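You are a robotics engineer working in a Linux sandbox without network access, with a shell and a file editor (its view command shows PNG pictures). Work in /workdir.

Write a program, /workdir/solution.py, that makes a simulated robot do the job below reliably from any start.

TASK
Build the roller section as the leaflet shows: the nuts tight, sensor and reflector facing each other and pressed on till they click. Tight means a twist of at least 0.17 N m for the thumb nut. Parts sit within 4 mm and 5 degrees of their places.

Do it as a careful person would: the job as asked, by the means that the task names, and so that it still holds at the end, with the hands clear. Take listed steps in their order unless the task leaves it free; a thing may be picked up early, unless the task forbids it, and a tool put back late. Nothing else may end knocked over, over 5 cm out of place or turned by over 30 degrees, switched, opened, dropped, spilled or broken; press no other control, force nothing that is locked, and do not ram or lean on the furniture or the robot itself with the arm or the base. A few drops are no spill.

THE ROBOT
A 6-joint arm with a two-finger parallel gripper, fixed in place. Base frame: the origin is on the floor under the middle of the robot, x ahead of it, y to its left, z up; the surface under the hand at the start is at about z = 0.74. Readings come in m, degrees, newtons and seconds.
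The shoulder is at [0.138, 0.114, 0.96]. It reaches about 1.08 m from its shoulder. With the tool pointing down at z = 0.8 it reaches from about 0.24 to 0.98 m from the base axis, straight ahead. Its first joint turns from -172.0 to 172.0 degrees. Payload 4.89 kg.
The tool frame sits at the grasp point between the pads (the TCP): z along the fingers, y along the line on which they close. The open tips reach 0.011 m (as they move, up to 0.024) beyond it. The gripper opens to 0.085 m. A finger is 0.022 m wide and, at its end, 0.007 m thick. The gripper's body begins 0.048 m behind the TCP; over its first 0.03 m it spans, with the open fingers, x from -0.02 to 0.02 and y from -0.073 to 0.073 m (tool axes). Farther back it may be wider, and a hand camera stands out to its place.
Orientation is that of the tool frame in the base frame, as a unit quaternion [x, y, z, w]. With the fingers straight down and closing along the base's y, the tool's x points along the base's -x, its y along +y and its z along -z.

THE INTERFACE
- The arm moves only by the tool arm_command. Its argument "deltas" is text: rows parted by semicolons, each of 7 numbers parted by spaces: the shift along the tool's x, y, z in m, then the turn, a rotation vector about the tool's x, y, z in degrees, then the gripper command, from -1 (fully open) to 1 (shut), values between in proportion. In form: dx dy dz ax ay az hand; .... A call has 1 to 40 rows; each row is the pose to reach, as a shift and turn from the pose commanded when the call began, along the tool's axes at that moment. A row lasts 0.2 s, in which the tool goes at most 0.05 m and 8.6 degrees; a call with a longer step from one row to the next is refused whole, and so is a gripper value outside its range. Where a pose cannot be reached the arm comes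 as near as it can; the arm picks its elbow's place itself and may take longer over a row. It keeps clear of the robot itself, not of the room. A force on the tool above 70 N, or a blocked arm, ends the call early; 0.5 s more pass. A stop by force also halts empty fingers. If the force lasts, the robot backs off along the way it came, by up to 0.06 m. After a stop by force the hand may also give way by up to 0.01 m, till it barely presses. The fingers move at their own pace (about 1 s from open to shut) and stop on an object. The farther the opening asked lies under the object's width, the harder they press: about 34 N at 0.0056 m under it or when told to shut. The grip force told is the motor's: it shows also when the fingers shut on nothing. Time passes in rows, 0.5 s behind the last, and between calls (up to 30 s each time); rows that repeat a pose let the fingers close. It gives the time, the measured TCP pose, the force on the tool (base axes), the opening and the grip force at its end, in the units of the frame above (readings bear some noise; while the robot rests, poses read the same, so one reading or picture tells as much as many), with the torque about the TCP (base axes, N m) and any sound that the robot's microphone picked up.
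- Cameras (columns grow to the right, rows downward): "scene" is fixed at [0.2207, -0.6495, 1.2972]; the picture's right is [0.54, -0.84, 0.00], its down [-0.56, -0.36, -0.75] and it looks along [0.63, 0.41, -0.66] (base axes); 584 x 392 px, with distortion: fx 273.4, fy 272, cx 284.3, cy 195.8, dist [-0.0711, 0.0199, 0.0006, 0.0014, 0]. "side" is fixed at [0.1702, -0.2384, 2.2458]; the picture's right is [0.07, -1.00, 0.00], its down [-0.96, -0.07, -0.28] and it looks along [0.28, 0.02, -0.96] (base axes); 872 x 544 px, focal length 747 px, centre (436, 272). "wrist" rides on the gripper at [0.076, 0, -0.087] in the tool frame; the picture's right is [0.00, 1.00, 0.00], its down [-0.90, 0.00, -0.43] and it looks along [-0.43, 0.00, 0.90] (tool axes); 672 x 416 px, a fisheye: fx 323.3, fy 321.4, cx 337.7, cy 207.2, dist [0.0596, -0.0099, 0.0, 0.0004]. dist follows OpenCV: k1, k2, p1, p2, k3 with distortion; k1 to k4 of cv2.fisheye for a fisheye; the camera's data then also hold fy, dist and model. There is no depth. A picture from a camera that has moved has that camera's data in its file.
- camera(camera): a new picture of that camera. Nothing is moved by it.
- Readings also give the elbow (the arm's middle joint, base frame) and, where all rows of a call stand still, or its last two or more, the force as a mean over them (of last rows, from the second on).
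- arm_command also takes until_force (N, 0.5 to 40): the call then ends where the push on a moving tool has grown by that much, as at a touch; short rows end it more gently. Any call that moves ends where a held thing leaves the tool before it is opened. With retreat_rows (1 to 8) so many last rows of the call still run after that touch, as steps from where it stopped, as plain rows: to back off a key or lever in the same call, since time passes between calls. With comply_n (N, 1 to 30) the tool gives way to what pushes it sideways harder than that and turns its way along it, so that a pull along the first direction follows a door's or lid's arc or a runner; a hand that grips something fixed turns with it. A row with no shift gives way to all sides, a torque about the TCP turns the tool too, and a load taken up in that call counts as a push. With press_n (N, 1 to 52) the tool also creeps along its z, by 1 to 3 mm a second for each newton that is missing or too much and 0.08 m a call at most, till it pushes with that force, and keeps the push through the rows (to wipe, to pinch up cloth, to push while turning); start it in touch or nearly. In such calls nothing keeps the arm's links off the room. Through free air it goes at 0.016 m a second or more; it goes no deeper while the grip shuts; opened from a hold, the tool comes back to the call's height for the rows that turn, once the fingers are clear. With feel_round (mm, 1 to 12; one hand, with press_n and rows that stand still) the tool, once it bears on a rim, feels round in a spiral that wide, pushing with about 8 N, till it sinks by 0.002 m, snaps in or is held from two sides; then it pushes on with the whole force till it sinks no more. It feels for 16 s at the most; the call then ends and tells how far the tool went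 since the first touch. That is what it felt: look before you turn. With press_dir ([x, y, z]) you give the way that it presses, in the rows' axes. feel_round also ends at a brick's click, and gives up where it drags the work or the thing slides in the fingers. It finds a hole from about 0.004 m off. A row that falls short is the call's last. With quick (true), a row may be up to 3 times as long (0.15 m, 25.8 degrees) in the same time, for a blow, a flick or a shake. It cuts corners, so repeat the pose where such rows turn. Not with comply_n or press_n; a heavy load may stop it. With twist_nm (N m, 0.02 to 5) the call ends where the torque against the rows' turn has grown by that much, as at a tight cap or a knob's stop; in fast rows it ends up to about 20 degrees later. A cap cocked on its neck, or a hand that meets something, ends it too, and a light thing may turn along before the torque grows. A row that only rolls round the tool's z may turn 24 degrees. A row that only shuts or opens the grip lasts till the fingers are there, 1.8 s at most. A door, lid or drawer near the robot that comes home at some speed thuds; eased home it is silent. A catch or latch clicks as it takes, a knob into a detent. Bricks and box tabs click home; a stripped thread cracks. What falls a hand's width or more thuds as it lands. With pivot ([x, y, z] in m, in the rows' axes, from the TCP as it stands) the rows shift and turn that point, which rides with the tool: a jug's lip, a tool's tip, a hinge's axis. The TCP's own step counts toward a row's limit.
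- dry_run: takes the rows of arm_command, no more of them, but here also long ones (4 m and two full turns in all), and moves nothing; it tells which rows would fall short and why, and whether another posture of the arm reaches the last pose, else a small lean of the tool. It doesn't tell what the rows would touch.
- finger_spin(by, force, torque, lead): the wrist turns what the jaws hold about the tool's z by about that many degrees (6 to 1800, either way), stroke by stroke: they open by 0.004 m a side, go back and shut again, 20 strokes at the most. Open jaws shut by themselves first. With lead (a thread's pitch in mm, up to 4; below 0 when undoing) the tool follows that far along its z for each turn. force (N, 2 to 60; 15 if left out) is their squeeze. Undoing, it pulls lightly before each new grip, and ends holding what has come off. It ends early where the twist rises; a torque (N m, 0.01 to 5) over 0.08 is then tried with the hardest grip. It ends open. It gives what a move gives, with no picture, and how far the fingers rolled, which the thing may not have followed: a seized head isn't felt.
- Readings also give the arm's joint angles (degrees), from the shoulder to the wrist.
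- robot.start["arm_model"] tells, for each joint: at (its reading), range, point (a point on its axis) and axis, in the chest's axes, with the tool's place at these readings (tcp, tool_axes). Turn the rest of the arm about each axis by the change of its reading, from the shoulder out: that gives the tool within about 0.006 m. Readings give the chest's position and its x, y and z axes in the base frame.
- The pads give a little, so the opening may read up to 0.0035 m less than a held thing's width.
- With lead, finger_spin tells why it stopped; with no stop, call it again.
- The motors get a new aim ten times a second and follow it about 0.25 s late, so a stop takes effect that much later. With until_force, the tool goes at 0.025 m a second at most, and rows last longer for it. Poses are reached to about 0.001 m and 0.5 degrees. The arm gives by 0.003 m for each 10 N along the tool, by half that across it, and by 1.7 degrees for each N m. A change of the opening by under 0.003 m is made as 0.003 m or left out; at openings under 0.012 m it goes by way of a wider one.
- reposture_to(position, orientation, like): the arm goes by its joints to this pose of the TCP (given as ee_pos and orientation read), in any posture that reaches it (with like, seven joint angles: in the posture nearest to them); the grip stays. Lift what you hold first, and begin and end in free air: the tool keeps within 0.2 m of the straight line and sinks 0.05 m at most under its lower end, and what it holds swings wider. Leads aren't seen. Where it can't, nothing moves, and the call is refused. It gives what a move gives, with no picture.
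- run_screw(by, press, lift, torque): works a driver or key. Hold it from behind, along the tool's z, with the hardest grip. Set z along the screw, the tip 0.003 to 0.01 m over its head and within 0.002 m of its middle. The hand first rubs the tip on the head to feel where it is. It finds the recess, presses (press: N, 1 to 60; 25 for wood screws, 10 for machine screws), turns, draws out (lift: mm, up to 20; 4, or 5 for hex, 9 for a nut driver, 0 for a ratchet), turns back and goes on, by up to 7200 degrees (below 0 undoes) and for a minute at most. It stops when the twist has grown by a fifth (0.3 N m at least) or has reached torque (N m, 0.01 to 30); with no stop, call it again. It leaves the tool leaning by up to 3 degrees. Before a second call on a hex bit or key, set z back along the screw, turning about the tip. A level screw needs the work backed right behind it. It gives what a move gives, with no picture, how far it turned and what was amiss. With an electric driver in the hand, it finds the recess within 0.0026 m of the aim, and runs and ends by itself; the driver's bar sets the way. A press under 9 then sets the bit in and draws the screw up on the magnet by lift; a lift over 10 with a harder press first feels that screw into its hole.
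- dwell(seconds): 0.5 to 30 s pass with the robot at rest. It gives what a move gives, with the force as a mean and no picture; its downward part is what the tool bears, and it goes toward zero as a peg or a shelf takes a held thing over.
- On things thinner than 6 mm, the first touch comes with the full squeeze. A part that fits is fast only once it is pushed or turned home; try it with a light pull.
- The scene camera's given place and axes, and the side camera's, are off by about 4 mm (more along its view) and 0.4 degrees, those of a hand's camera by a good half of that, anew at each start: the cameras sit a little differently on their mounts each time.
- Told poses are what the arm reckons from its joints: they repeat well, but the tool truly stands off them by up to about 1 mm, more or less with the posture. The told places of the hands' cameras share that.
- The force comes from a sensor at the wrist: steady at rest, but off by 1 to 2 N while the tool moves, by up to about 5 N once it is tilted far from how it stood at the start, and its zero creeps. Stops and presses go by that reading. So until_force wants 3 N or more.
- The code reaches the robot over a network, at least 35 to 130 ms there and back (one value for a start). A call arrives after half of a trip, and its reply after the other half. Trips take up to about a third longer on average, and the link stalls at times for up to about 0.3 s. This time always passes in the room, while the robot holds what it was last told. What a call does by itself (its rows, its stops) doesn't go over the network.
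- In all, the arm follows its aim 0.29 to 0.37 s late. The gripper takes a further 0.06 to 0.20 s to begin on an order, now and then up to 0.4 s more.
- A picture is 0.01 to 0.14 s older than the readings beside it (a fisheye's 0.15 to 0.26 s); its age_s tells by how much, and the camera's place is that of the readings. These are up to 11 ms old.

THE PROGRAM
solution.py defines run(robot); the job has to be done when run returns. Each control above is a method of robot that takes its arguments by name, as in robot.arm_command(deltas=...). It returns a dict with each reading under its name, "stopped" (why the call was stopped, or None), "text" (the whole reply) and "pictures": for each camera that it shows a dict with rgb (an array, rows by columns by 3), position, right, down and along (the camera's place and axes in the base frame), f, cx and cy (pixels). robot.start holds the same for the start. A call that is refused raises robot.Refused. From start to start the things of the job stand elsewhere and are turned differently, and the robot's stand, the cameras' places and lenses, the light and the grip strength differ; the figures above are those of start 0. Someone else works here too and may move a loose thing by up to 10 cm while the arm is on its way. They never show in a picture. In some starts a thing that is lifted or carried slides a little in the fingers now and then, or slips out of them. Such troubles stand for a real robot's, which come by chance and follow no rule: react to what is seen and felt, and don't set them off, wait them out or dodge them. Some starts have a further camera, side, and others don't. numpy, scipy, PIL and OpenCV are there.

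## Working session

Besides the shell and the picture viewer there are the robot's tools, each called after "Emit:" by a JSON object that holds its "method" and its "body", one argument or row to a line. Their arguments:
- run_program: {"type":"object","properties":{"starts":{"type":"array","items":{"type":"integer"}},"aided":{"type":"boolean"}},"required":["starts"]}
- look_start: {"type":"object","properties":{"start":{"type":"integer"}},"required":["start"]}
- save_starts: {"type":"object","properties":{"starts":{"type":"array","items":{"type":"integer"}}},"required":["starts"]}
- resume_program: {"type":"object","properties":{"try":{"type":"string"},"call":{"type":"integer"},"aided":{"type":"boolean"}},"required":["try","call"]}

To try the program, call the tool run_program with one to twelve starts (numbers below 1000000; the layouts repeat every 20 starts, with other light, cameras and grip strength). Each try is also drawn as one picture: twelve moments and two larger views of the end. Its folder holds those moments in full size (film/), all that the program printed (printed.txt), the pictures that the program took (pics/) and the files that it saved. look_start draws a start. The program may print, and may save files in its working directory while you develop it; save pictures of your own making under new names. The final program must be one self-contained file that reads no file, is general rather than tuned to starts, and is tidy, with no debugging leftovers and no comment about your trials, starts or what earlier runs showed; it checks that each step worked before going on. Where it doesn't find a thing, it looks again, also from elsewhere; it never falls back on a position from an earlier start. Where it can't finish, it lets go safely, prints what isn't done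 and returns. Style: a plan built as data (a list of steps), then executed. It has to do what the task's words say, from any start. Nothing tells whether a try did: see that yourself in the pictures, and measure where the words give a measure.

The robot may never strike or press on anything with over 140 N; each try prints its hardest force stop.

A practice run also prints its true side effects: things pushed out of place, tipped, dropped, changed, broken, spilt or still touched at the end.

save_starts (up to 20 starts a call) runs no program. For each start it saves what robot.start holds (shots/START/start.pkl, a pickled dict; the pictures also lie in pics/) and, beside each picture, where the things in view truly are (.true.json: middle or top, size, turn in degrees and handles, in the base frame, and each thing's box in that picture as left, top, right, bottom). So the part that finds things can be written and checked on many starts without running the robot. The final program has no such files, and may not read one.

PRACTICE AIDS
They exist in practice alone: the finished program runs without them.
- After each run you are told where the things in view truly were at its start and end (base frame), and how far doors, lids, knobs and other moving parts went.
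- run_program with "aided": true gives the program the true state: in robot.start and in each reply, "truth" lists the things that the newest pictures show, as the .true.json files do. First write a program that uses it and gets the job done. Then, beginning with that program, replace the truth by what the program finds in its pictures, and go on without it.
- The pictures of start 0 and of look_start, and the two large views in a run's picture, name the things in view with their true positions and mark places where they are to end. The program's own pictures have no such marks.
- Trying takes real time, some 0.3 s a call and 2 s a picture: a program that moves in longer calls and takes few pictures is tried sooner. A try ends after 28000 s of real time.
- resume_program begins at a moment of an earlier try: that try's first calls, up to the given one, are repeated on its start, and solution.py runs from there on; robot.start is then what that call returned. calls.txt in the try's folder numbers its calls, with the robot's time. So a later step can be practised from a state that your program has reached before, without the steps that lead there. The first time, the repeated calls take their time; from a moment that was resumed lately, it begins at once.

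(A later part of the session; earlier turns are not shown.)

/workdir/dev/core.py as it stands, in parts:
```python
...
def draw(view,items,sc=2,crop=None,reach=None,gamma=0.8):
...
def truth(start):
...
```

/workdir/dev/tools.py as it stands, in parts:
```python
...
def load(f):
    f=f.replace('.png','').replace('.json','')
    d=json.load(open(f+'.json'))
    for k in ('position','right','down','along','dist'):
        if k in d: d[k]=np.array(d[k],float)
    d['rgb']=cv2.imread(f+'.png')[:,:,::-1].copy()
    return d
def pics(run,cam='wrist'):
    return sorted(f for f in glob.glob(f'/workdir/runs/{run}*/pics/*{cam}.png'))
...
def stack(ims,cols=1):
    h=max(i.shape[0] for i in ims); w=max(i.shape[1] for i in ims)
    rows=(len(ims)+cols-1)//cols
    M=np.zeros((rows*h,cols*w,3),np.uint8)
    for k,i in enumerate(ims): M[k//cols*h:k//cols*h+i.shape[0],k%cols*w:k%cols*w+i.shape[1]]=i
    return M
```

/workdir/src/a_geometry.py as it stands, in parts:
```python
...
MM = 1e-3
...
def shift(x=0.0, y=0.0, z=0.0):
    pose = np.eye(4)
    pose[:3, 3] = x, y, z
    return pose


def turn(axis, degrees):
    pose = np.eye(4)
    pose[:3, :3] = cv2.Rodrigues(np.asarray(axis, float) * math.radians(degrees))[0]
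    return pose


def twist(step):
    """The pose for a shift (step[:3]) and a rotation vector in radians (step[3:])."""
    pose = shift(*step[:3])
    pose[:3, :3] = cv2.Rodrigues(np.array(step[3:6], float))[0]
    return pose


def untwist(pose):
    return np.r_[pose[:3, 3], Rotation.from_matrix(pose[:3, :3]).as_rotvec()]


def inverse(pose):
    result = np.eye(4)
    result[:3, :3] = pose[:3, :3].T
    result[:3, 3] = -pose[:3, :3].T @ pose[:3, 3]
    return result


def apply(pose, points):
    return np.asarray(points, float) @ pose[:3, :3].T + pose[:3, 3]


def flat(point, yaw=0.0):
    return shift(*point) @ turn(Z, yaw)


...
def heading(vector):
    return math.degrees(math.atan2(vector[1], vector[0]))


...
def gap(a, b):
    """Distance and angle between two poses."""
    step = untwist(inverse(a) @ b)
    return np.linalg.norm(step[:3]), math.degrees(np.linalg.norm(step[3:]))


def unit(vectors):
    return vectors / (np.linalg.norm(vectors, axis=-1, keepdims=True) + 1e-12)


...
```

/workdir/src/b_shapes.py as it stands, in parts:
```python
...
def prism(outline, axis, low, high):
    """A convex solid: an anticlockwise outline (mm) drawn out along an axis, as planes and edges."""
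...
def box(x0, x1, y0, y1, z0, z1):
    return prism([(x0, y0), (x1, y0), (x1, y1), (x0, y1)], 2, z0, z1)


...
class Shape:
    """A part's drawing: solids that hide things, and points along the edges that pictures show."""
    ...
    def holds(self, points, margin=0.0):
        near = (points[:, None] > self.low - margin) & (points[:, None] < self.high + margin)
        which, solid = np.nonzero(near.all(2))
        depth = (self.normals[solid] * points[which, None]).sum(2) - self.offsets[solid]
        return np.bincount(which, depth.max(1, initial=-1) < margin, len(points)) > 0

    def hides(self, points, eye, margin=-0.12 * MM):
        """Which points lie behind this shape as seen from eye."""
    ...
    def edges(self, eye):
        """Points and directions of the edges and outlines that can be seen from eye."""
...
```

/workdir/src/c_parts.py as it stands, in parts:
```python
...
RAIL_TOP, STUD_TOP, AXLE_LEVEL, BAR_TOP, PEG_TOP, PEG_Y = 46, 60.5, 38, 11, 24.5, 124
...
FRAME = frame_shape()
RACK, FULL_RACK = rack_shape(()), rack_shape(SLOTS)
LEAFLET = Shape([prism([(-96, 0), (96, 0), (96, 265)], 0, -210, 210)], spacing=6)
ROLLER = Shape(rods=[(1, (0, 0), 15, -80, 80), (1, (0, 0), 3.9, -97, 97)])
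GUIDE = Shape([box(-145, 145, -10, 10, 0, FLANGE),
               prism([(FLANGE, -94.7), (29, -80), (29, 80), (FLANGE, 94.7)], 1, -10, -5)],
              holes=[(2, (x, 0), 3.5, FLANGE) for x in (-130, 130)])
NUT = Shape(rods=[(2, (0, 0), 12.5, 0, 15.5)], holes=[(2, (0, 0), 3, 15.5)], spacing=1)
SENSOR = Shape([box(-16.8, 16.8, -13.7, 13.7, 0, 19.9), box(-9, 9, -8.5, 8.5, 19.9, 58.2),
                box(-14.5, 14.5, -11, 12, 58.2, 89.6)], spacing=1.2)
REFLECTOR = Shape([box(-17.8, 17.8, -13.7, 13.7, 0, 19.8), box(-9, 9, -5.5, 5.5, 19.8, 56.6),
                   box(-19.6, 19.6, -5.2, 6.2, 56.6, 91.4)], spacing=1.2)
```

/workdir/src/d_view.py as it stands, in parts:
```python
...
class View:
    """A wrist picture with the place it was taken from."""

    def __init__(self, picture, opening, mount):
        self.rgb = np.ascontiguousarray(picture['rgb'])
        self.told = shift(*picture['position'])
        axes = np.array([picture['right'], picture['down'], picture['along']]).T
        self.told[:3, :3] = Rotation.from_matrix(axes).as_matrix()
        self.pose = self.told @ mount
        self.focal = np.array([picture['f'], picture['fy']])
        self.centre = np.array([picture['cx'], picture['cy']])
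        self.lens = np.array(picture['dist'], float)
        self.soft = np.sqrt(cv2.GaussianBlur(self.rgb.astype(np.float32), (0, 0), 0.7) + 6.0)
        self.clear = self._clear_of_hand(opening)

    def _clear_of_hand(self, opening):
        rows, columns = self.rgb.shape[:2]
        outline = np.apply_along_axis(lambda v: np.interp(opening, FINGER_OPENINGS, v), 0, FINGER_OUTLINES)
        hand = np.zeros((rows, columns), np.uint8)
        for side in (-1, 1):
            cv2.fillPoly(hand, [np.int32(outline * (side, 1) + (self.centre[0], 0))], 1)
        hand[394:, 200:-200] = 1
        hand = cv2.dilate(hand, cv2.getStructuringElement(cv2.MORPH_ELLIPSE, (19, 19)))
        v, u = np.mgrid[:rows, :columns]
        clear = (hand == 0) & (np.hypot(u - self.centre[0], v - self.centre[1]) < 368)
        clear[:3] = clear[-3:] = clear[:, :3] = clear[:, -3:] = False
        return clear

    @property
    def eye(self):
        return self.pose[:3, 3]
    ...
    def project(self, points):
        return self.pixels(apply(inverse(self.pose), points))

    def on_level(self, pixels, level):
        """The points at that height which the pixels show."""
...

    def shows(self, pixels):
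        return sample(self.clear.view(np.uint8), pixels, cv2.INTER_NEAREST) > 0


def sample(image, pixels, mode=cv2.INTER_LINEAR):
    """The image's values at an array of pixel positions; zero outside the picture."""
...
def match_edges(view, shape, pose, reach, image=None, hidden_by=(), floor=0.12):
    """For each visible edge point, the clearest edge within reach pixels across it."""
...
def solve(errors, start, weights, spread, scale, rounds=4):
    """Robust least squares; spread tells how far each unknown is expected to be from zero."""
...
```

View /workdir/v/a.png

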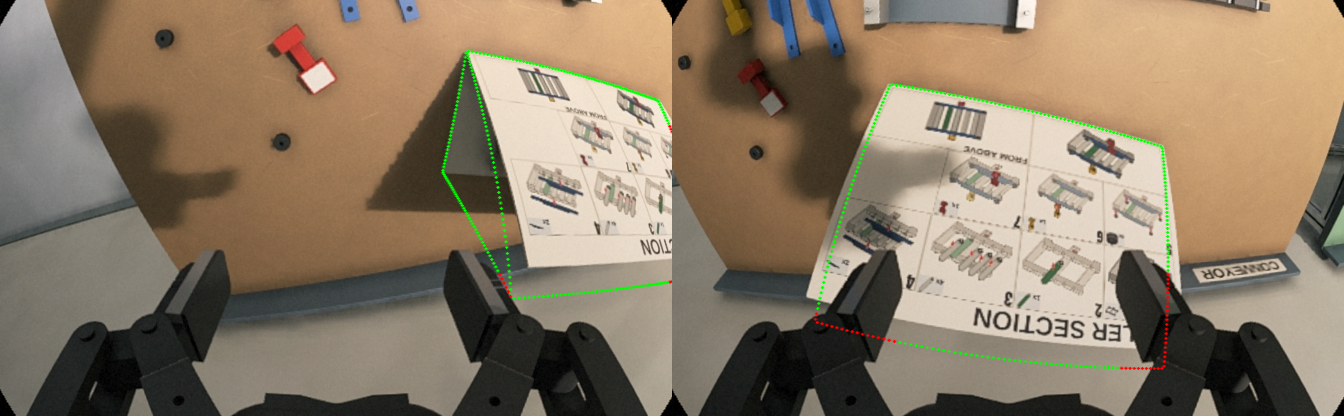

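```bash
cd /workdir; export OMP_NUM_THREADS=1 OPENBLAS_NUM_THREADS=1; python3 - <<'E'
s=open('src/c_parts.py').read()
s=s.replace('(96, 265)]','(40, 265)]')
s+='''

@dataclass(eq=False)
class Kind:
    """A kind of thing: its drawing, its colour, the ways it can rest and the faces that tell them apart."""
    name: str
    shape: Shape
    colour: str
    rests: tuple = (np.eye(4),)
    yaw_step: float = 3.0
    marks: tuple = ()

    def resting(self, rest):
        """Its pose when it rests that way with its middle over the origin."""
        corners = apply(rest, self.shape.corners)
        middle = (corners.min(0) + corners.max(0)) / 2
        return shift(-middle[0], -middle[1], -corners[:, 2].min()) @ rest


def post_rests(face_down, back_down, on_side):
    lying = [turn(X, face_down), turn(Z, 180) @ turn(X, -back_down)]
    lying += [turn(X, on_side) @ turn(Z, side) for side in (90, -90)]
    return (*lying, np.eye(4), turn(X, 180))


THE_FRAME = Kind('frame', FRAME, 'grey')
THE_RACK = Kind('rack', FULL_RACK, 'solid')
THE_LEAFLET = Kind('leaflet', LEAFLET, 'solid')
BRAKE_ROLLER = Kind('brake roller', ROLLER, 'green')
STEEL_ROLLER = Kind('steel roller', ROLLER, 'grey')
SIDE_GUIDE = Kind('side guide', GUIDE, 'blue', (np.eye(4), turn(X, 90)), 2.0)
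THUMB_NUT = Kind('thumb nut', NUT, 'dark', yaw_step=180.0)
BEAM_SENSOR = Kind('sensor', SENSOR, 'yellow', post_rests(90, 91.4, 91.9), 10.0,
                   (((0, -11, 74), False), ((0, 12, 74), True)))
THE_REFLECTOR = Kind('reflector', REFLECTOR, 'red', post_rests(96.5, 96, 88), 10.0,
                     (((0, 6.2, 74), False), ((0, -5.2, 74), True)))
'''
open('src/c_parts.py','w').write(s)

s=open('src/d_view.py').read()
s=s.replace('''    def __init__(self, picture, opening, mount):
''','''    def __init__(self, picture, opening, mount, bench_colour=None):
''').replace('''        self.clear = self._clear_of_hand(opening)

''','''        self.clear = self._clear_of_hand(opening)
        logs = np.log(cv2.GaussianBlur(self.rgb.astype(np.float32), (0, 0), 1.0) + 8)
        tones = np.dstack([logs[..., 0] - logs[..., 1], logs[..., 2] - logs[..., 1], logs.mean(2)])
        warmth = tones[..., 0] - tones[..., 1]
        bench = tones[self.clear & (tones[..., 0] > 0.05) & (warmth > 0.25) & (warmth < 1.1)]
        self.bench_colour = np.median(bench, axis=0) if bench_colour is None else bench_colour
        self.colours = self._colours(*np.moveaxis(tones - self.bench_colour, 2, 0))

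    @staticmethod
    def _colours(red, blue, light):
        """Masks by colour, from the tones against those of the bench, which shadows leave alone."""
        grey = (blue - red > 0.24) & (red > -0.5) & (red < 0.0) & (blue > 0.07) & (blue < 0.55)
        return dict(solid=np.hypot(red, blue) > 0.16, grey=grey, dark=grey & (light < -0.2),
                    blue=(red < -0.3) & (blue > 0.47), green=(red < -0.5) & (blue < 0.15),
                    yellow=(blue < -0.3) & (abs(red) < 0.4), red=(red > 0.28) & (blue > -0.05))

''')
s=s.replace('''    def shows(self, pixels):
        return sample(self.clear.view(np.uint8), pixels, cv2.INTER_NEAREST) > 0
''','''    def shows(self, pixels, colour=None):
        mask = self.clear & self.colours[colour] if colour else self.clear
        return sample(mask.view(np.uint8), pixels, cv2.INTER_NEAREST) > 0

    def grain(self, point):
        """How much of a thing at that point one pixel covers."""
        return np.linalg.norm(point - self.eye) / self.focal[0]
''')
open('src/d_view.py','w').write(s)
E
cat > src/e_fit.py <<'E'


# ---------------------------------------------------------------- fitting drawings to pictures

ON_BENCH = (0.02, 0.02, 0.0003, 0.001, 0.001, 0.2)


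@dataclass
class Fit:
    pose: np.ndarray
    support: float
    count: int


def middle_of(shape, pose):
    return apply(pose, (shape.corners.min(0) + shape.corners.max(0)) / 2)


def fit(shape, pose, views, spread=ON_BENCH, pivot=None, hidden_by=(), search=0.007):
    """Moves a pose, as far as spread allows along and about the pivot's axes, onto the pictures' edges."""
    pivot = shift(*middle_of(shape, pose)) if pivot is None else pivot
    base, values = inverse(pivot) @ pose, np.zeros(6)
    widest = np.clip(search / min(view.grain(pivot[:3, 3]) for view in views), 2.0, 16.0)
    for reach in np.r_[np.geomspace(widest, 1.5, 2 + int(widest ** 0.5)), 1.5].round(1):
        matches = [match_edges(view, shape, pose, round(2 * reach) / 2, hidden_by=hidden_by) for view in views]
        weights = np.concatenate([match.weights for match in matches])
        eyes = [inverse(view.pose) @ pivot for view in views]

        def errors(step):
            moved = twist(step) @ base
            return np.concatenate([m.errors(view, eye @ moved) for m, view, eye in zip(matches, views, eyes)])

        values = solve(errors, values, 0.3 * weights / reach, spread, 0.7 * reach, rounds=3)
        pose = pivot @ twist(values) @ base
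    close = np.minimum(2 * weights, 1) * np.exp(-0.5 * (errors(values) / 0.6) ** 2)
    return Fit(pose, close.sum() / (len(close) + 10), len(close))


def calibrate(views, pose, mount):
    """The camera's true seat on the hand, and the frame's pose, from several views of the bare frame."""
    values = np.r_[untwist(mount), np.zeros(4)]
    spread = (0.003, 0.003, 0.004, 0.005, 0.005, 0.005, 0.02, 0.02, 0.005, 0.1)

    def frame_at(step):
        return pose @ flat(step[6:9], math.degrees(step[9]))

    for reach in (6, 4, 3, 2, 1.5, 1.5):
        matches = [match_edges(view, FRAME, frame_at(values), reach) for view in views]

        def errors(step):
            seat, frame = twist(step), frame_at(step)
            return np.concatenate([m.errors(view, inverse(view.told @ seat) @ frame)
                                   for m, view in zip(matches, views)])

        weights = np.concatenate([match.weights for match in matches])
        values = solve(errors, values, 0.05 * weights / reach, spread, 0.7 * reach)
        for view in views:
            view.pose = view.told @ twist(values)
    return twist(values), frame_at(values)


def likeness(kind, pose, views, hidden_by=()):
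    """How well the thing's outline, at that pose, encloses its colour in the pictures: 0 to 1."""
    right = wrong = own = 0.0
    for view in views:
        corners = view.project(apply(pose, kind.shape.points))
        grain = view.grain(middle_of(kind.shape, pose))
        rim = max(4 * MM, 3 * grain)
        low, high = corners.min(0) - 1.5 * rim / grain, corners.max(0) + 1.5 * rim / grain
        pitch = max(1, round(np.prod(high - low) ** 0.5 / 70))
        pixels = np.mgrid[int(low[0]):int(high[0]):pitch, int(low[1]):int(high[1]):pitch].reshape(2, -1).T
        pixels = pixels[view.shows(pixels)]
        ends = view.on_level(pixels, apply(pose, kind.shape.corners)[:, 2].min())
        seen = kind.shape.hides(apply(inverse(pose), ends), apply(inverse(pose), view.eye), rim)
        pixels, ends = pixels[seen], ends[seen]
        for shape, place in hidden_by:
            seen = ~shape.hides(apply(inverse(place), ends), apply(inverse(place), view.eye), grain)
            pixels, ends = pixels[seen], ends[seen]
        inside = kind.shape.hides(apply(inverse(pose), ends), apply(inverse(pose), view.eye), 0.0)
        coloured = view.shows(pixels, kind.colour)
        filled = coloured | view.shows(pixels, 'solid')
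        right += pitch ** 2 * (inside & filled).sum()
        wrong += pitch ** 2 * np.where(inside, ~filled, coloured).sum()
        own += pitch ** 2 * (inside & coloured).sum()
    return min(right, 2.5 * own) / (right + wrong + 30)


def marks_agree(kind, pose, views):
    """Whether the faces that show have the colour they should have."""
    votes = 0
    for point, coloured in kind.marks:
        point = np.array([point]) * MM
        for view in views:
            eye, pixel = apply(inverse(pose), view.eye), view.project(apply(pose, point))
            if unit(eye - point[0])[1] * np.sign(point[0, 1]) > 0.35 and view.shows(pixel)[0]:
                votes += 1 if view.shows(pixel, kind.colour)[0] == coloured else -1
    return votes >= 0
E
cat > src/f_find.py <<'E'


# ---------------------------------------------------------------- finding things

CELL = 0.0025


def plan_grid(low, high, level):
    x, y = np.meshgrid(np.arange(low[0], high[0], CELL), np.arange(low[1], high[1], CELL), indexing='ij')
    return np.dstack([x, y, np.full_like(x, level)])


def plan_of(views, grid, colours):
    """For each colour a map from above: 1 where it lies on the grid, -1 where it doesn't, 0 where unseen."""
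    maps, total = np.zeros((len(colours), *grid.shape[:2]), np.float32), 1e-3
    for view in views:
        pixels = view.project(grid)
        weight = unit(view.eye - grid)[..., 2] ** 8 * view.shows(pixels)
        maps += [weight * (2 * view.shows(pixels, colour) - 1) for colour in colours]
        total = total + weight
    return np.float32(maps / total)


def stencils(shape, pose, yaws):
    """The thing's footprint and a rim round it, at each yaw, with weights that sum to one."""
    size = int(np.linalg.norm(apply(pose, shape.corners)[:, :2], axis=1).max() / CELL) + 5
    grid = plan_grid([-size * CELL] * 2, [(size + 0.5) * CELL] * 2, -0.001)
    inside = shape.hides(apply(inverse(pose), grid.reshape(-1, 3)), apply(inverse(pose), 50 * Z), 0.0)
    inside = np.float32(inside.reshape(grid.shape[:2]))
    rim = cv2.dilate(inside, cv2.getStructuringElement(cv2.MORPH_ELLIPSE, (7, 7))) - inside
    for yaw in yaws:
        rotation = cv2.getRotationMatrix2D((size, size), yaw, 1.0)
        yield [cv2.warpAffine(part / part.sum(), rotation, part.shape) for part in (inside, rim)]


def candidates(kind, rest, views, area, bench, count, shape=None, yaws=None):
    """The places (flat poses) within the area where the thing's footprint suits the maps best."""
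    shape = shape or kind.shape
    yaws = np.arange(0, 180, kind.yaw_step) if yaws is None else yaws
    corners = apply(rest, shape.corners)
    border = np.linalg.norm(corners[:, :2], axis=1).max() + 0.01
    grid = plan_grid(area[0] - border, area[1] + border, bench + 0.4 * corners[:, 2].max())
    own, solid = plan_of(views, grid, (kind.colour, 'solid'))
    merit = np.array([cv2.filter2D((own + solid) / 2, -1, inside, borderType=cv2.BORDER_CONSTANT)
                      - 0.7 * cv2.filter2D(own, -1, rim, borderType=cv2.BORDER_CONSTANT)
                      for inside, rim in stencils(shape, rest, yaws)])
    tinted = cv2.dilate(own, np.ones((7, 7))) > 0 if kind.colour != 'grey' else True
    best = merit.max(0) * ((grid[..., :2] >= area[0]) & (grid[..., :2] <= area[1])).all(2) * tinted
    found = []
    while len(found) < count and best.max() > 0.7:
        cell = np.unravel_index(best.argmax(), best.shape)
        found.append(flat((*grid[cell][:2], bench), yaws[merit[:, cell[0], cell[1]].argmax()]))
        local = apply(inverse(found[-1] @ rest), grid.reshape(-1, 3))
        best[shape.holds(local, 0.012).reshape(best.shape) | (np.linalg.norm(grid - grid[cell], axis=2) < 0.02)] = 0
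    return found


@dataclass
class Sighting:
    pose: np.ndarray
    merit: float
    likeness: float
    support: float


def best_views(views, shape, pose, count=2):
    """The views that show most of the thing, from close by and from above."""
    points = apply(pose, shape.points[::5])
    worth = [(view.shows(view.project(points)) * unit(view.eye - points)[:, 2] ** 2).mean()
             / view.grain(points.mean(0)) for view in views]
    return [views[i] for i in np.argsort(worth)[::-1][:count] if worth[i] >= 0.5 * max(worth)]


def judge(kind, pose, views, hidden_by=(), **options):
    """Fits a guess to the pictures and rates the result."""
    views = best_views(views, kind.shape, pose)
    result = fit(kind.shape, pose, views, hidden_by=hidden_by, **options)
    alike = likeness(kind, result.pose, views, hidden_by)
    merit = (alike + 0.5 * result.support) * (1.0 if marks_agree(kind, result.pose, views) else 0.7)
    return Sighting(result.pose, merit, alike, result.support)


def find(kind, views, area, bench, count, hidden_by=()):
    """Sightings of things of a kind that rest on the bench within the area, the likeliest first."""
    rests = [kind.resting(rest) for rest in kind.rests]
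    upright = [rest for rest in rests if kind.marks and abs(rest[2, 2]) > 0.9]
    lying = [rest for rest in rests if not any(rest is other for other in upright)]
    sightings = []
    for group, yaws in ((lying, (0, 180) if kind.yaw_step < 180 else (0,)), (upright, (0, 90, 180, 270))):
        for place in candidates(kind, group[0], views, area, bench, count) if group else ():
            trials = [judge(kind, place @ turn(Z, yaw) @ rest, views, hidden_by) for rest in group for yaw in yaws]
            sightings.append(max(trials, key=lambda trial: trial.merit))
    return sorted(sightings, key=lambda sighting: -sighting.merit)
E
cat > dev/t_find.py <<'E'
from core import *
import time
AREA=np.array([[0.30,-0.78],[1.05,0.45]])
def views_of(st):
    vs=[]
    for f in pics(f'005_start{st}')[1:]:
        vs.append(View(load(f),0.085,np.eye(4),vs[0].bench_colour if vs else None))
    return vs
if __name__=='__main__':
  for st in [int(a) for a in sys.argv[1:]]:
    vs=views_of(st); T=truth(st)
    for kind,name,n in [(THE_FRAME,'roller frame',1),(SIDE_GUIDE,'side guide',3),(THUMB_NUT,'thumb nut',7),(BEAM_SENSOR,'beam sensor',2),(THE_REFLECTOR,'reflector',2)]:
        t0=time.time(); S=find(kind,vs,AREA,0.74,n); dt=time.time()-t0
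        out=[]
        for s in S:
            g=min((gap(s.pose,p) for nm,_,p in T if nm==name),key=lambda g:g[0])
            out.append('%.0fmm/%.0f° %.2f %.2f'%(g[0]*1e3,0 if kind is THUMB_NUT else g[1],s.likeness,s.support))
        print(st,kind.name,'%.1fs'%dt,' | '.join(out))
E
cd dev; python3 t_find.py 21 22
```

```text
21 frame 1.7s 3mm/0° 0.89 0.58
21 side guide 2.7s 2mm/1° 0.97 0.49 | 3mm/0° 0.96 0.51 | 431mm/124° 0.09 0.21
21 thumb nut 0.3s 4mm/0° 0.87 0.65 | 2mm/0° 0.78 0.68 | 2mm/0° 0.76 0.61 | 2mm/0° 0.63 0.56 | 307mm/0° 0.78 0.14 | 751mm/0° 0.66 0.37 | 523mm/0° 0.62 0.38
21 sensor 1.7s 4mm/90° 0.83 0.61 | 74mm/122° 0.51 0.26 | 17mm/91° 0.51 0.25
21 reflector 1.8s 1mm/1° 0.92 0.53 | 44mm/125° 0.66 0.34 | 25mm/96° 0.64 0.28 | 789mm/126° 0.10 0.29
22 frame 1.8s 0mm/0° 0.93 0.69
22 side guide 3.1s 3mm/0° 0.99 0.77 | 2mm/0° 0.98 0.72
22 thumb nut 0.3s 1mm/0° 0.78 0.58 | 3mm/0° 0.76 0.58 | 2mm/0° 0.76 0.56 | 685mm/0° 0.76 0.40 | 4mm/0° 0.66 0.54 | 218mm/0° 0.78 0.26 | 479mm/0° 0.63 0.39
22 sensor 1.7s 9mm/1° 0.78 0.31 | 16mm/92° 0.66 0.25 | 74mm/91° 0.50 0.22
22 reflector 1.8s 2mm/1° 0.93 0.63 | 23mm/123° 0.71 0.39 | 714mm/172° 0.08 0.37 | 591mm/120° 0.01 0.35
```

```bash
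cd /workdir/dev; export OMP_NUM_THREADS=1 OPENBLAS_NUM_THREADS=1; cat >> core.py <<'E'
def maskpic(v):
    im=np.zeros_like(v.rgb)
    for k,c in [('solid',(70,70,70)),('grey',(160,160,160)),('dark',(255,0,255)),('blue',(255,80,0)),('green',(0,200,0)),('yellow',(0,220,220)),('red',(0,0,255))]:
        im[v.colours[k]]=c
    im[~v.clear]//=3
    return im
E
python3 - <<'E'
from t_find import *
ims=[]
for st in (21,22):
    vs=views_of(st)
    for v in (vs[1],vs[2]): ims+= [v.rgb[:,:,::-1],maskpic(v)]
cv2.imwrite('../v/a.png',stack(ims,2))
E
```

```text
(no output)
```

View /workdir/v/a.png

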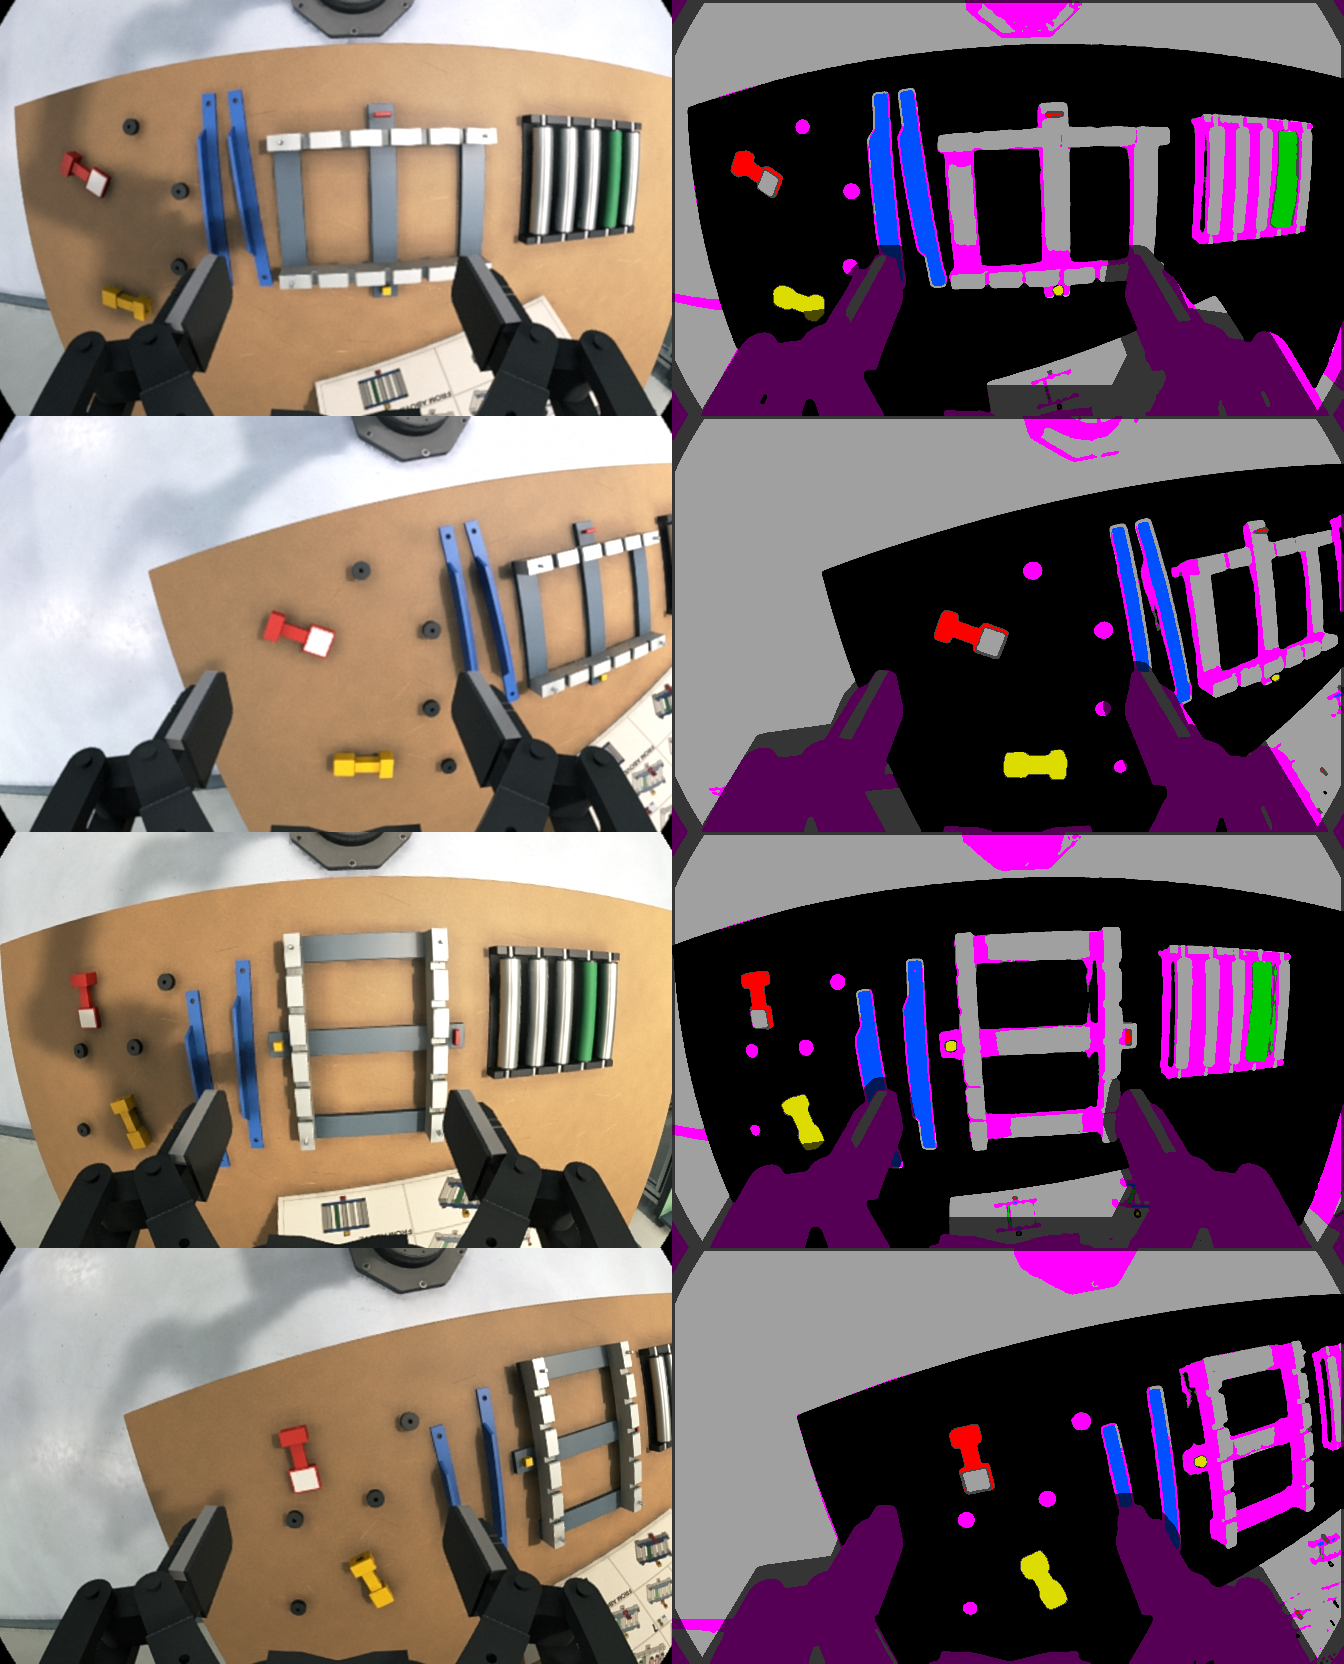

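```bash
cd /workdir; export OMP_NUM_THREADS=1 OPENBLAS_NUM_THREADS=1; python3 - <<'E'
s=open('src/c_parts.py').read()
s=s[:s.index('THE_FRAME = ')]+'''THE_FRAME = Kind('frame', FRAME, 'grey', marks=(((0, PEG_Y, PEG_TOP), Z, 'yellow', True),
                                               ((0, -PEG_Y, PEG_TOP), Z, 'yellow', False)))
THE_RACK = Kind('rack', FULL_RACK, 'solid')
THE_LEAFLET = Kind('leaflet', LEAFLET, 'solid')
BRAKE_ROLLER = Kind('brake roller', ROLLER, 'green')
STEEL_ROLLER = Kind('steel roller', ROLLER, 'grey')
SIDE_GUIDE = Kind('side guide', GUIDE, 'blue', (np.eye(4), turn(X, 90)), 2.0)
THUMB_NUT = Kind('thumb nut', NUT, 'dark', yaw_step=180.0)
BEAM_SENSOR = Kind('sensor', SENSOR, 'yellow', post_rests(90, 91.4, 91.9), 10.0,
                   (((0, -11, 74), -Y, 'yellow', False), ((0, 12, 74), Y, 'yellow', True)))
THE_REFLECTOR = Kind('reflector', REFLECTOR, 'red', post_rests(96.5, 96, 88), 10.0,
                     (((0, 6.2, 74), Y, 'red', False), ((0, -5.2, 74), -Y, 'red', True)))
'''
s=s.replace("LEAFLET = Shape([prism([(-96, 0), (96, 0), (40, 265)], 0, -210, 210)], spacing=6)\n","LEAFLET = Shape([prism([(-96, 0), (96, 0), (40, 265)], 0, -210, 210)], spacing=6)\nLEAFLET_FOOT = Shape([box(-210, 210, -96, -66, 0, 1)])\n")
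open('src/c_parts.py','w').write(s)
s=open('src/e_fit.py').read()
s=s[:s.index('def likeness')]+'''def covers(shape, pose, view, points, margin=0.0):
    """Which of the points the thing hides from the camera."""
    local = inverse(pose)
    return shape.hides(apply(local, points), apply(local, view.eye), margin)


def likeness(kind, pose, views, hidden_by=()):
    """How well the thing's outline, at that pose, encloses its colour in the pictures: 0 to 1."""
    right = wrong = own = 0.0
    for view in views:
        outline = np.clip(view.project(apply(pose, kind.shape.points)), 0, view.clear.shape[::-1])
        grain = view.grain(middle_of(kind.shape, pose))
        rim = max(4 * MM, 4 * grain)
        low, high = outline.min(0) - 1.5 * rim / grain, outline.max(0) + 1.5 * rim / grain
        pitch = max(1, round(np.prod(high - low) ** 0.5 / 70))
        pixels = np.mgrid[int(low[0]):int(high[0]):pitch, int(low[1]):int(high[1]):pitch].reshape(2, -1).T
        ends = view.on_level(pixels, apply(pose, kind.shape.corners)[:, 2].min() - rim)
        seen = view.shows(pixels) & covers(kind.shape, pose, view, ends, rim)
        for shape, place in hidden_by:
            ends_above = view.on_level(pixels[seen], middle_of(kind.shape, pose)[2])
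            seen[seen] = ~covers(shape, place, view, ends_above, grain)
        pixels, ends = pixels[seen], ends[seen]
        inside = covers(kind.shape, pose, view, ends, -min(grain, 1.5 * MM))
        outside = ~covers(kind.shape, pose, view, ends, grain)
        coloured = view.shows(pixels, kind.colour)
        filled = coloured | view.shows(pixels, 'solid')
        right += pitch ** 2 * (inside & filled).sum()
        wrong += pitch ** 2 * ((inside & ~filled) | (outside & coloured)).sum()
        own += pitch ** 2 * (inside & coloured).sum()
    return min(right, 2.5 * own) / (right + wrong + 10)


def marks_agree(kind, pose, views):
    """Whether the faces that show have the colour they should have."""
    votes = 0
    for point, normal, colour, coloured in kind.marks:
        point = apply(pose, np.array([point]) * MM)
        for view in views:
            pixel = view.project(point)
            if unit(view.eye - point[0]) @ pose[:3, :3] @ normal > 0.35 and view.shows(pixel)[0]:
                votes += 1 if view.shows(pixel, colour)[0] == coloured else -1
    return votes >= 0
'''
open('src/e_fit.py','w').write(s)
s=open('src/f_find.py').read()
s=s.replace("upright = [rest for rest in rests if kind.marks and abs(rest[2, 2]) > 0.9]","upright = [rest for rest in rests if len(rests) > 2 and abs(rest[2, 2]) > 0.9]")
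s+='''

def find_leaflet(views, area, bench):
    """The leaflet, by the lower edge of its sheet, which faces the robot."""
    places = candidates(THE_LEAFLET, np.eye(4), views, area, bench, 6, LEAFLET_FOOT, np.arange(-135, -44, 3))
    sightings = [judge(THE_LEAFLET, place, views, search=0.02) for place in places]
    return sorted(sightings, key=lambda sighting: -sighting.support)
'''
open('src/f_find.py','w').write(s)
E
cat > dev/t_find.py <<'E'
from core import *
import time
AREA=np.array([[0.30,-0.78],[1.08,0.45]])
def views_of(st):
    vs=[]
    for f in pics(f'005_start{st}')[1:]:
        vs.append(View(load(f),0.085,np.eye(4),vs[0].bench_colour if vs else None))
    return vs
if __name__=='__main__':
  ims=[]
  for st in [int(a) for a in sys.argv[1:]]:
    vs=views_of(st); T=truth(st)
    F=find(THE_FRAME,vs,AREA,0.74,1)[0]
    mount,P=calibrate(vs,F.pose,np.eye(4)); bench=P[2,3]
    print(st,'mount',untwist(mount)*1e3,'bench %.4f'%bench,'frame', np.round(gap(P,[p for n,_,p in T if n=='roller frame'][0]),4))
    R=find(THE_RACK,vs,AREA,bench,3); L=find_leaflet(vs,AREA,bench)
    print('  rack',['%.3f %.3f %.1f %.2f %.2f'%(*s.pose[:2,3],heading(s.pose[:,0]),s.likeness,s.support) for s in R], [p[:2,3] for n,_,p in T if n=='brake roller'])
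    print('  leaf',['%.2f %.2f'%(s.likeness,s.support) for s in L])
    ims.append(draw(vs[4],[(LEAFLET,L[0].pose),(FULL_RACK,R[0].pose)],sc=1)[::2,::2])
    for kind,name,n in [(SIDE_GUIDE,'side guide',3),(THUMB_NUT,'thumb nut',7),(BEAM_SENSOR,'beam sensor',1),(THE_REFLECTOR,'reflector',1)]:
        t0=time.time(); S=find(kind,vs,AREA,bench,n,[(FRAME,P)]); dt=time.time()-t0
        out=[]
        for s in S:
            g=min((gap(s.pose,p) for nm,_,p in T if nm==name),key=lambda g:g[0])
            out.append('%.0f/%.0f° %.2f %.2f'%(g[0]*1e3,0 if kind is THUMB_NUT else g[1],s.likeness,s.support))
        print('  ',kind.name,' | '.join(out))
  cv2.imwrite('../v/a.png',stack(ims,4))
E
cd dev; python3 t_find.py 21 22 23 24 25 28
```

```text
21 mount [-0.4258  0.5839  2.6103  3.5536 -0.0399 -1.6701] bench 0.7408 frame [0.0024 0.0373]
  rack ['0.996 0.177 -72.2 0.86 0.19', '1.057 -0.011 -71.2 0.82 0.19', '0.666 0.282 -0.1 0.79 0.16'] [array([0.68 , 0.364])]
  leaf ['0.43 0.15', '0.29 0.08', '0.29 0.08', '0.29 0.07', '0.29 0.07', '0.29 0.04']
   side guide 2/0° 1.00 0.75 | 2/0° 1.00 0.73 | 445/88° 0.15 0.16
   thumb nut 2/0° 0.98 0.72 | 2/0° 0.92 0.67 | 2/0° 0.90 0.70 | 2/0° 0.82 0.62 | 306/0° 0.89 0.14 | 524/0° 0.72 0.34 | 746/0° 0.64 0.36
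   sensor 2/1° 0.98 0.67 | 74/122° 0.55 0.26
   reflector 1/1° 0.98 0.62 | 24/176° 0.72 0.27
22 mount [-0.0399  0.4427 -2.9306  1.5061  1.9628  2.3745] bench 0.7425 frame [0.0027 0.0229]
  rack ['0.680 0.266 90.2 0.98 0.57', '1.022 0.115 96.3 0.83 0.21', '1.047 -0.084 98.2 0.82 0.20'] [array([0.68 , 0.314])]
  leaf ['0.99 0.71', '0.97 0.54', '0.97 0.54', '0.32 0.09', '0.27 0.06', '0.27 0.06']
   side guide 2/0° 1.00 0.77 | 3/0° 1.00 0.76
   thumb nut 3/0° 0.97 0.67 | 3/0° 0.96 0.66 | 3/0° 0.92 0.66 | 3/0° 0.84 0.59 | 685/0° 0.74 0.34 | 479/0° 0.62 0.42 | 237/0° 0.00 0.21
   sensor 8/0° 0.86 0.32 | 73/91° 0.53 0.24
   reflector 3/1° 0.99 0.62 | 21/123° 0.76 0.40
23 mount [-0.5714  0.2708 -3.8896  3.3697  0.566  -2.4649] bench 0.7406 frame [0.0026 0.2794]
  rack ['1.038 -0.197 -81.0 0.84 0.20', '1.005 -0.002 99.4 0.83 0.21', '0.664 0.190 -0.2 0.81 0.19'] [array([0.68 , 0.214])]
  leaf ['0.99 0.67', '0.33 0.10', '0.29 0.10', '0.25 0.07', '0.28 0.07', '0.27 0.07']
   side guide 3/0° 1.00 0.94 | 3/0° 0.99 0.74 | 432/119° 0.11 0.23
   thumb nut 2/0° 0.95 0.71 | 3/0° 0.93 0.76 | 3/0° 0.95 0.66 | 3/0° 0.84 0.67 | 341/0° 0.84 0.31 | 415/0° 0.82 0.30 | 350/0° 0.79 0.33
   sensor 82/176° 0.78 0.33 | 23/90° 0.48 0.23
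   reflector 2/4° 0.97 0.42 | 25/176° 0.57 0.23
24 mount [ 0.0547  0.4856  0.6732  0.551  -0.9043 -0.8106] bench 0.7396 frame [0.0029 0.0628]
  rack ['0.528 0.164 90.2 0.97 0.44', '0.853 -0.176 -105.4 0.90 0.21', '0.906 0.013 -106.0 0.90 0.20'] [array([0.53 , 0.214])]
  leaf ['0.95 0.51', '0.95 0.51', '0.90 0.41', '0.92 0.38', '0.90 0.37', '0.82 0.34']
   side guide 3/0° 0.98 0.84 | 3/0° 0.99 0.72
   thumb nut 3/0° 0.96 0.68 | 3/0° 0.81 0.66 | 3/0° 0.81 0.64 | 3/0° 0.83 0.59 | 580/0° 0.77 0.42 | 710/0° 0.62 0.39 | 415/0° 0.37 0.31
   sensor 3/1° 0.94 0.56 | 18/179° 0.75 0.31
   reflector 2/2° 0.97 0.59 | 20/178° 0.71 0.24
25 mount [-0.0037  5.0697 -6.2305 -0.204   0.9625 -0.8607] bench 0.7413 frame [0.0031 0.2169]
  rack ['0.996 -0.155 83.9 0.87 0.18', '1.016 0.042 -96.5 0.84 0.20', '0.619 0.243 -180.0 0.80 0.14'] [array([0.63 , 0.264])]
  leaf ['0.97 0.63', '0.97 0.63', '0.27 0.14', '0.27 0.13', '0.26 0.12', '0.26 0.12']
   side guide 3/0° 1.00 0.75 | 3/0° 1.00 0.69 | 489/105° 0.04 0.21
   thumb nut 3/0° 0.95 0.76 | 3/0° 0.96 0.70 | 3/0° 0.95 0.70 | 3/0° 0.81 0.58 | 378/0° 0.90 0.20 | 760/0° 0.69 0.40 | 474/0° 0.00 0.42
   sensor 3/0° 0.98 0.69 | 76/125° 0.56 0.26
   reflector 4/1° 0.99 0.68 | 19/97° 0.66 0.21
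28 mount [ 1.1618  0.9615 -3.3529 -0.9433 -0.816   2.3311] bench 0.7401 frame [0.0006 0.5734]
  rack ['0.898 -0.183 -91.4 0.89 0.20', '0.903 0.018 -92.9 0.89 0.17', '0.543 0.245 -179.8 0.81 0.17'] [array([0.53 , 0.264])]
  leaf ['0.95 0.53', '0.95 0.53', '0.94 0.39', '0.88 0.37', '0.46 0.05', '0.42 0.03']
   side guide 1/0° 0.99 0.87 | 0/0° 1.00 0.84 | 431/110° 0.08 0.19
   thumb nut 1/0° 0.97 0.76 | 0/0° 0.96 0.68 | 1/0° 0.90 0.72 | 0/0° 0.87 0.69 | 406/0° 0.84 0.34 | 685/0° 0.65 0.36 | 378/0° 0.00 0.34
   sensor 0/0° 0.94 0.84 | 103/180° 0.78 0.57
   reflector 0/1° 1.00 0.66 | 23/122° 0.61 0.24
```

```bash
cd /workdir/dev; export OMP_NUM_THREADS=1 OPENBLAS_NUM_THREADS=1; python3 - <<'E'
from t_find import *
ims=[]
v=views_of(21)[4]; ims+=[v.rgb[:,:,::-1],maskpic(v)]
for st in (23,):
    vs=views_of(st)
    for v in (vs[2],vs[3]): ims+= [v.rgb[:,:,::-1],maskpic(v)]
    print([p[:3,3] for n,_,p in truth(st) if n=='beam sensor'])
cv2.imwrite('../v/a.png',stack(ims,2))
E
```

```text
[array([ 0.9627, -0.4715,  0.754 ])]
```

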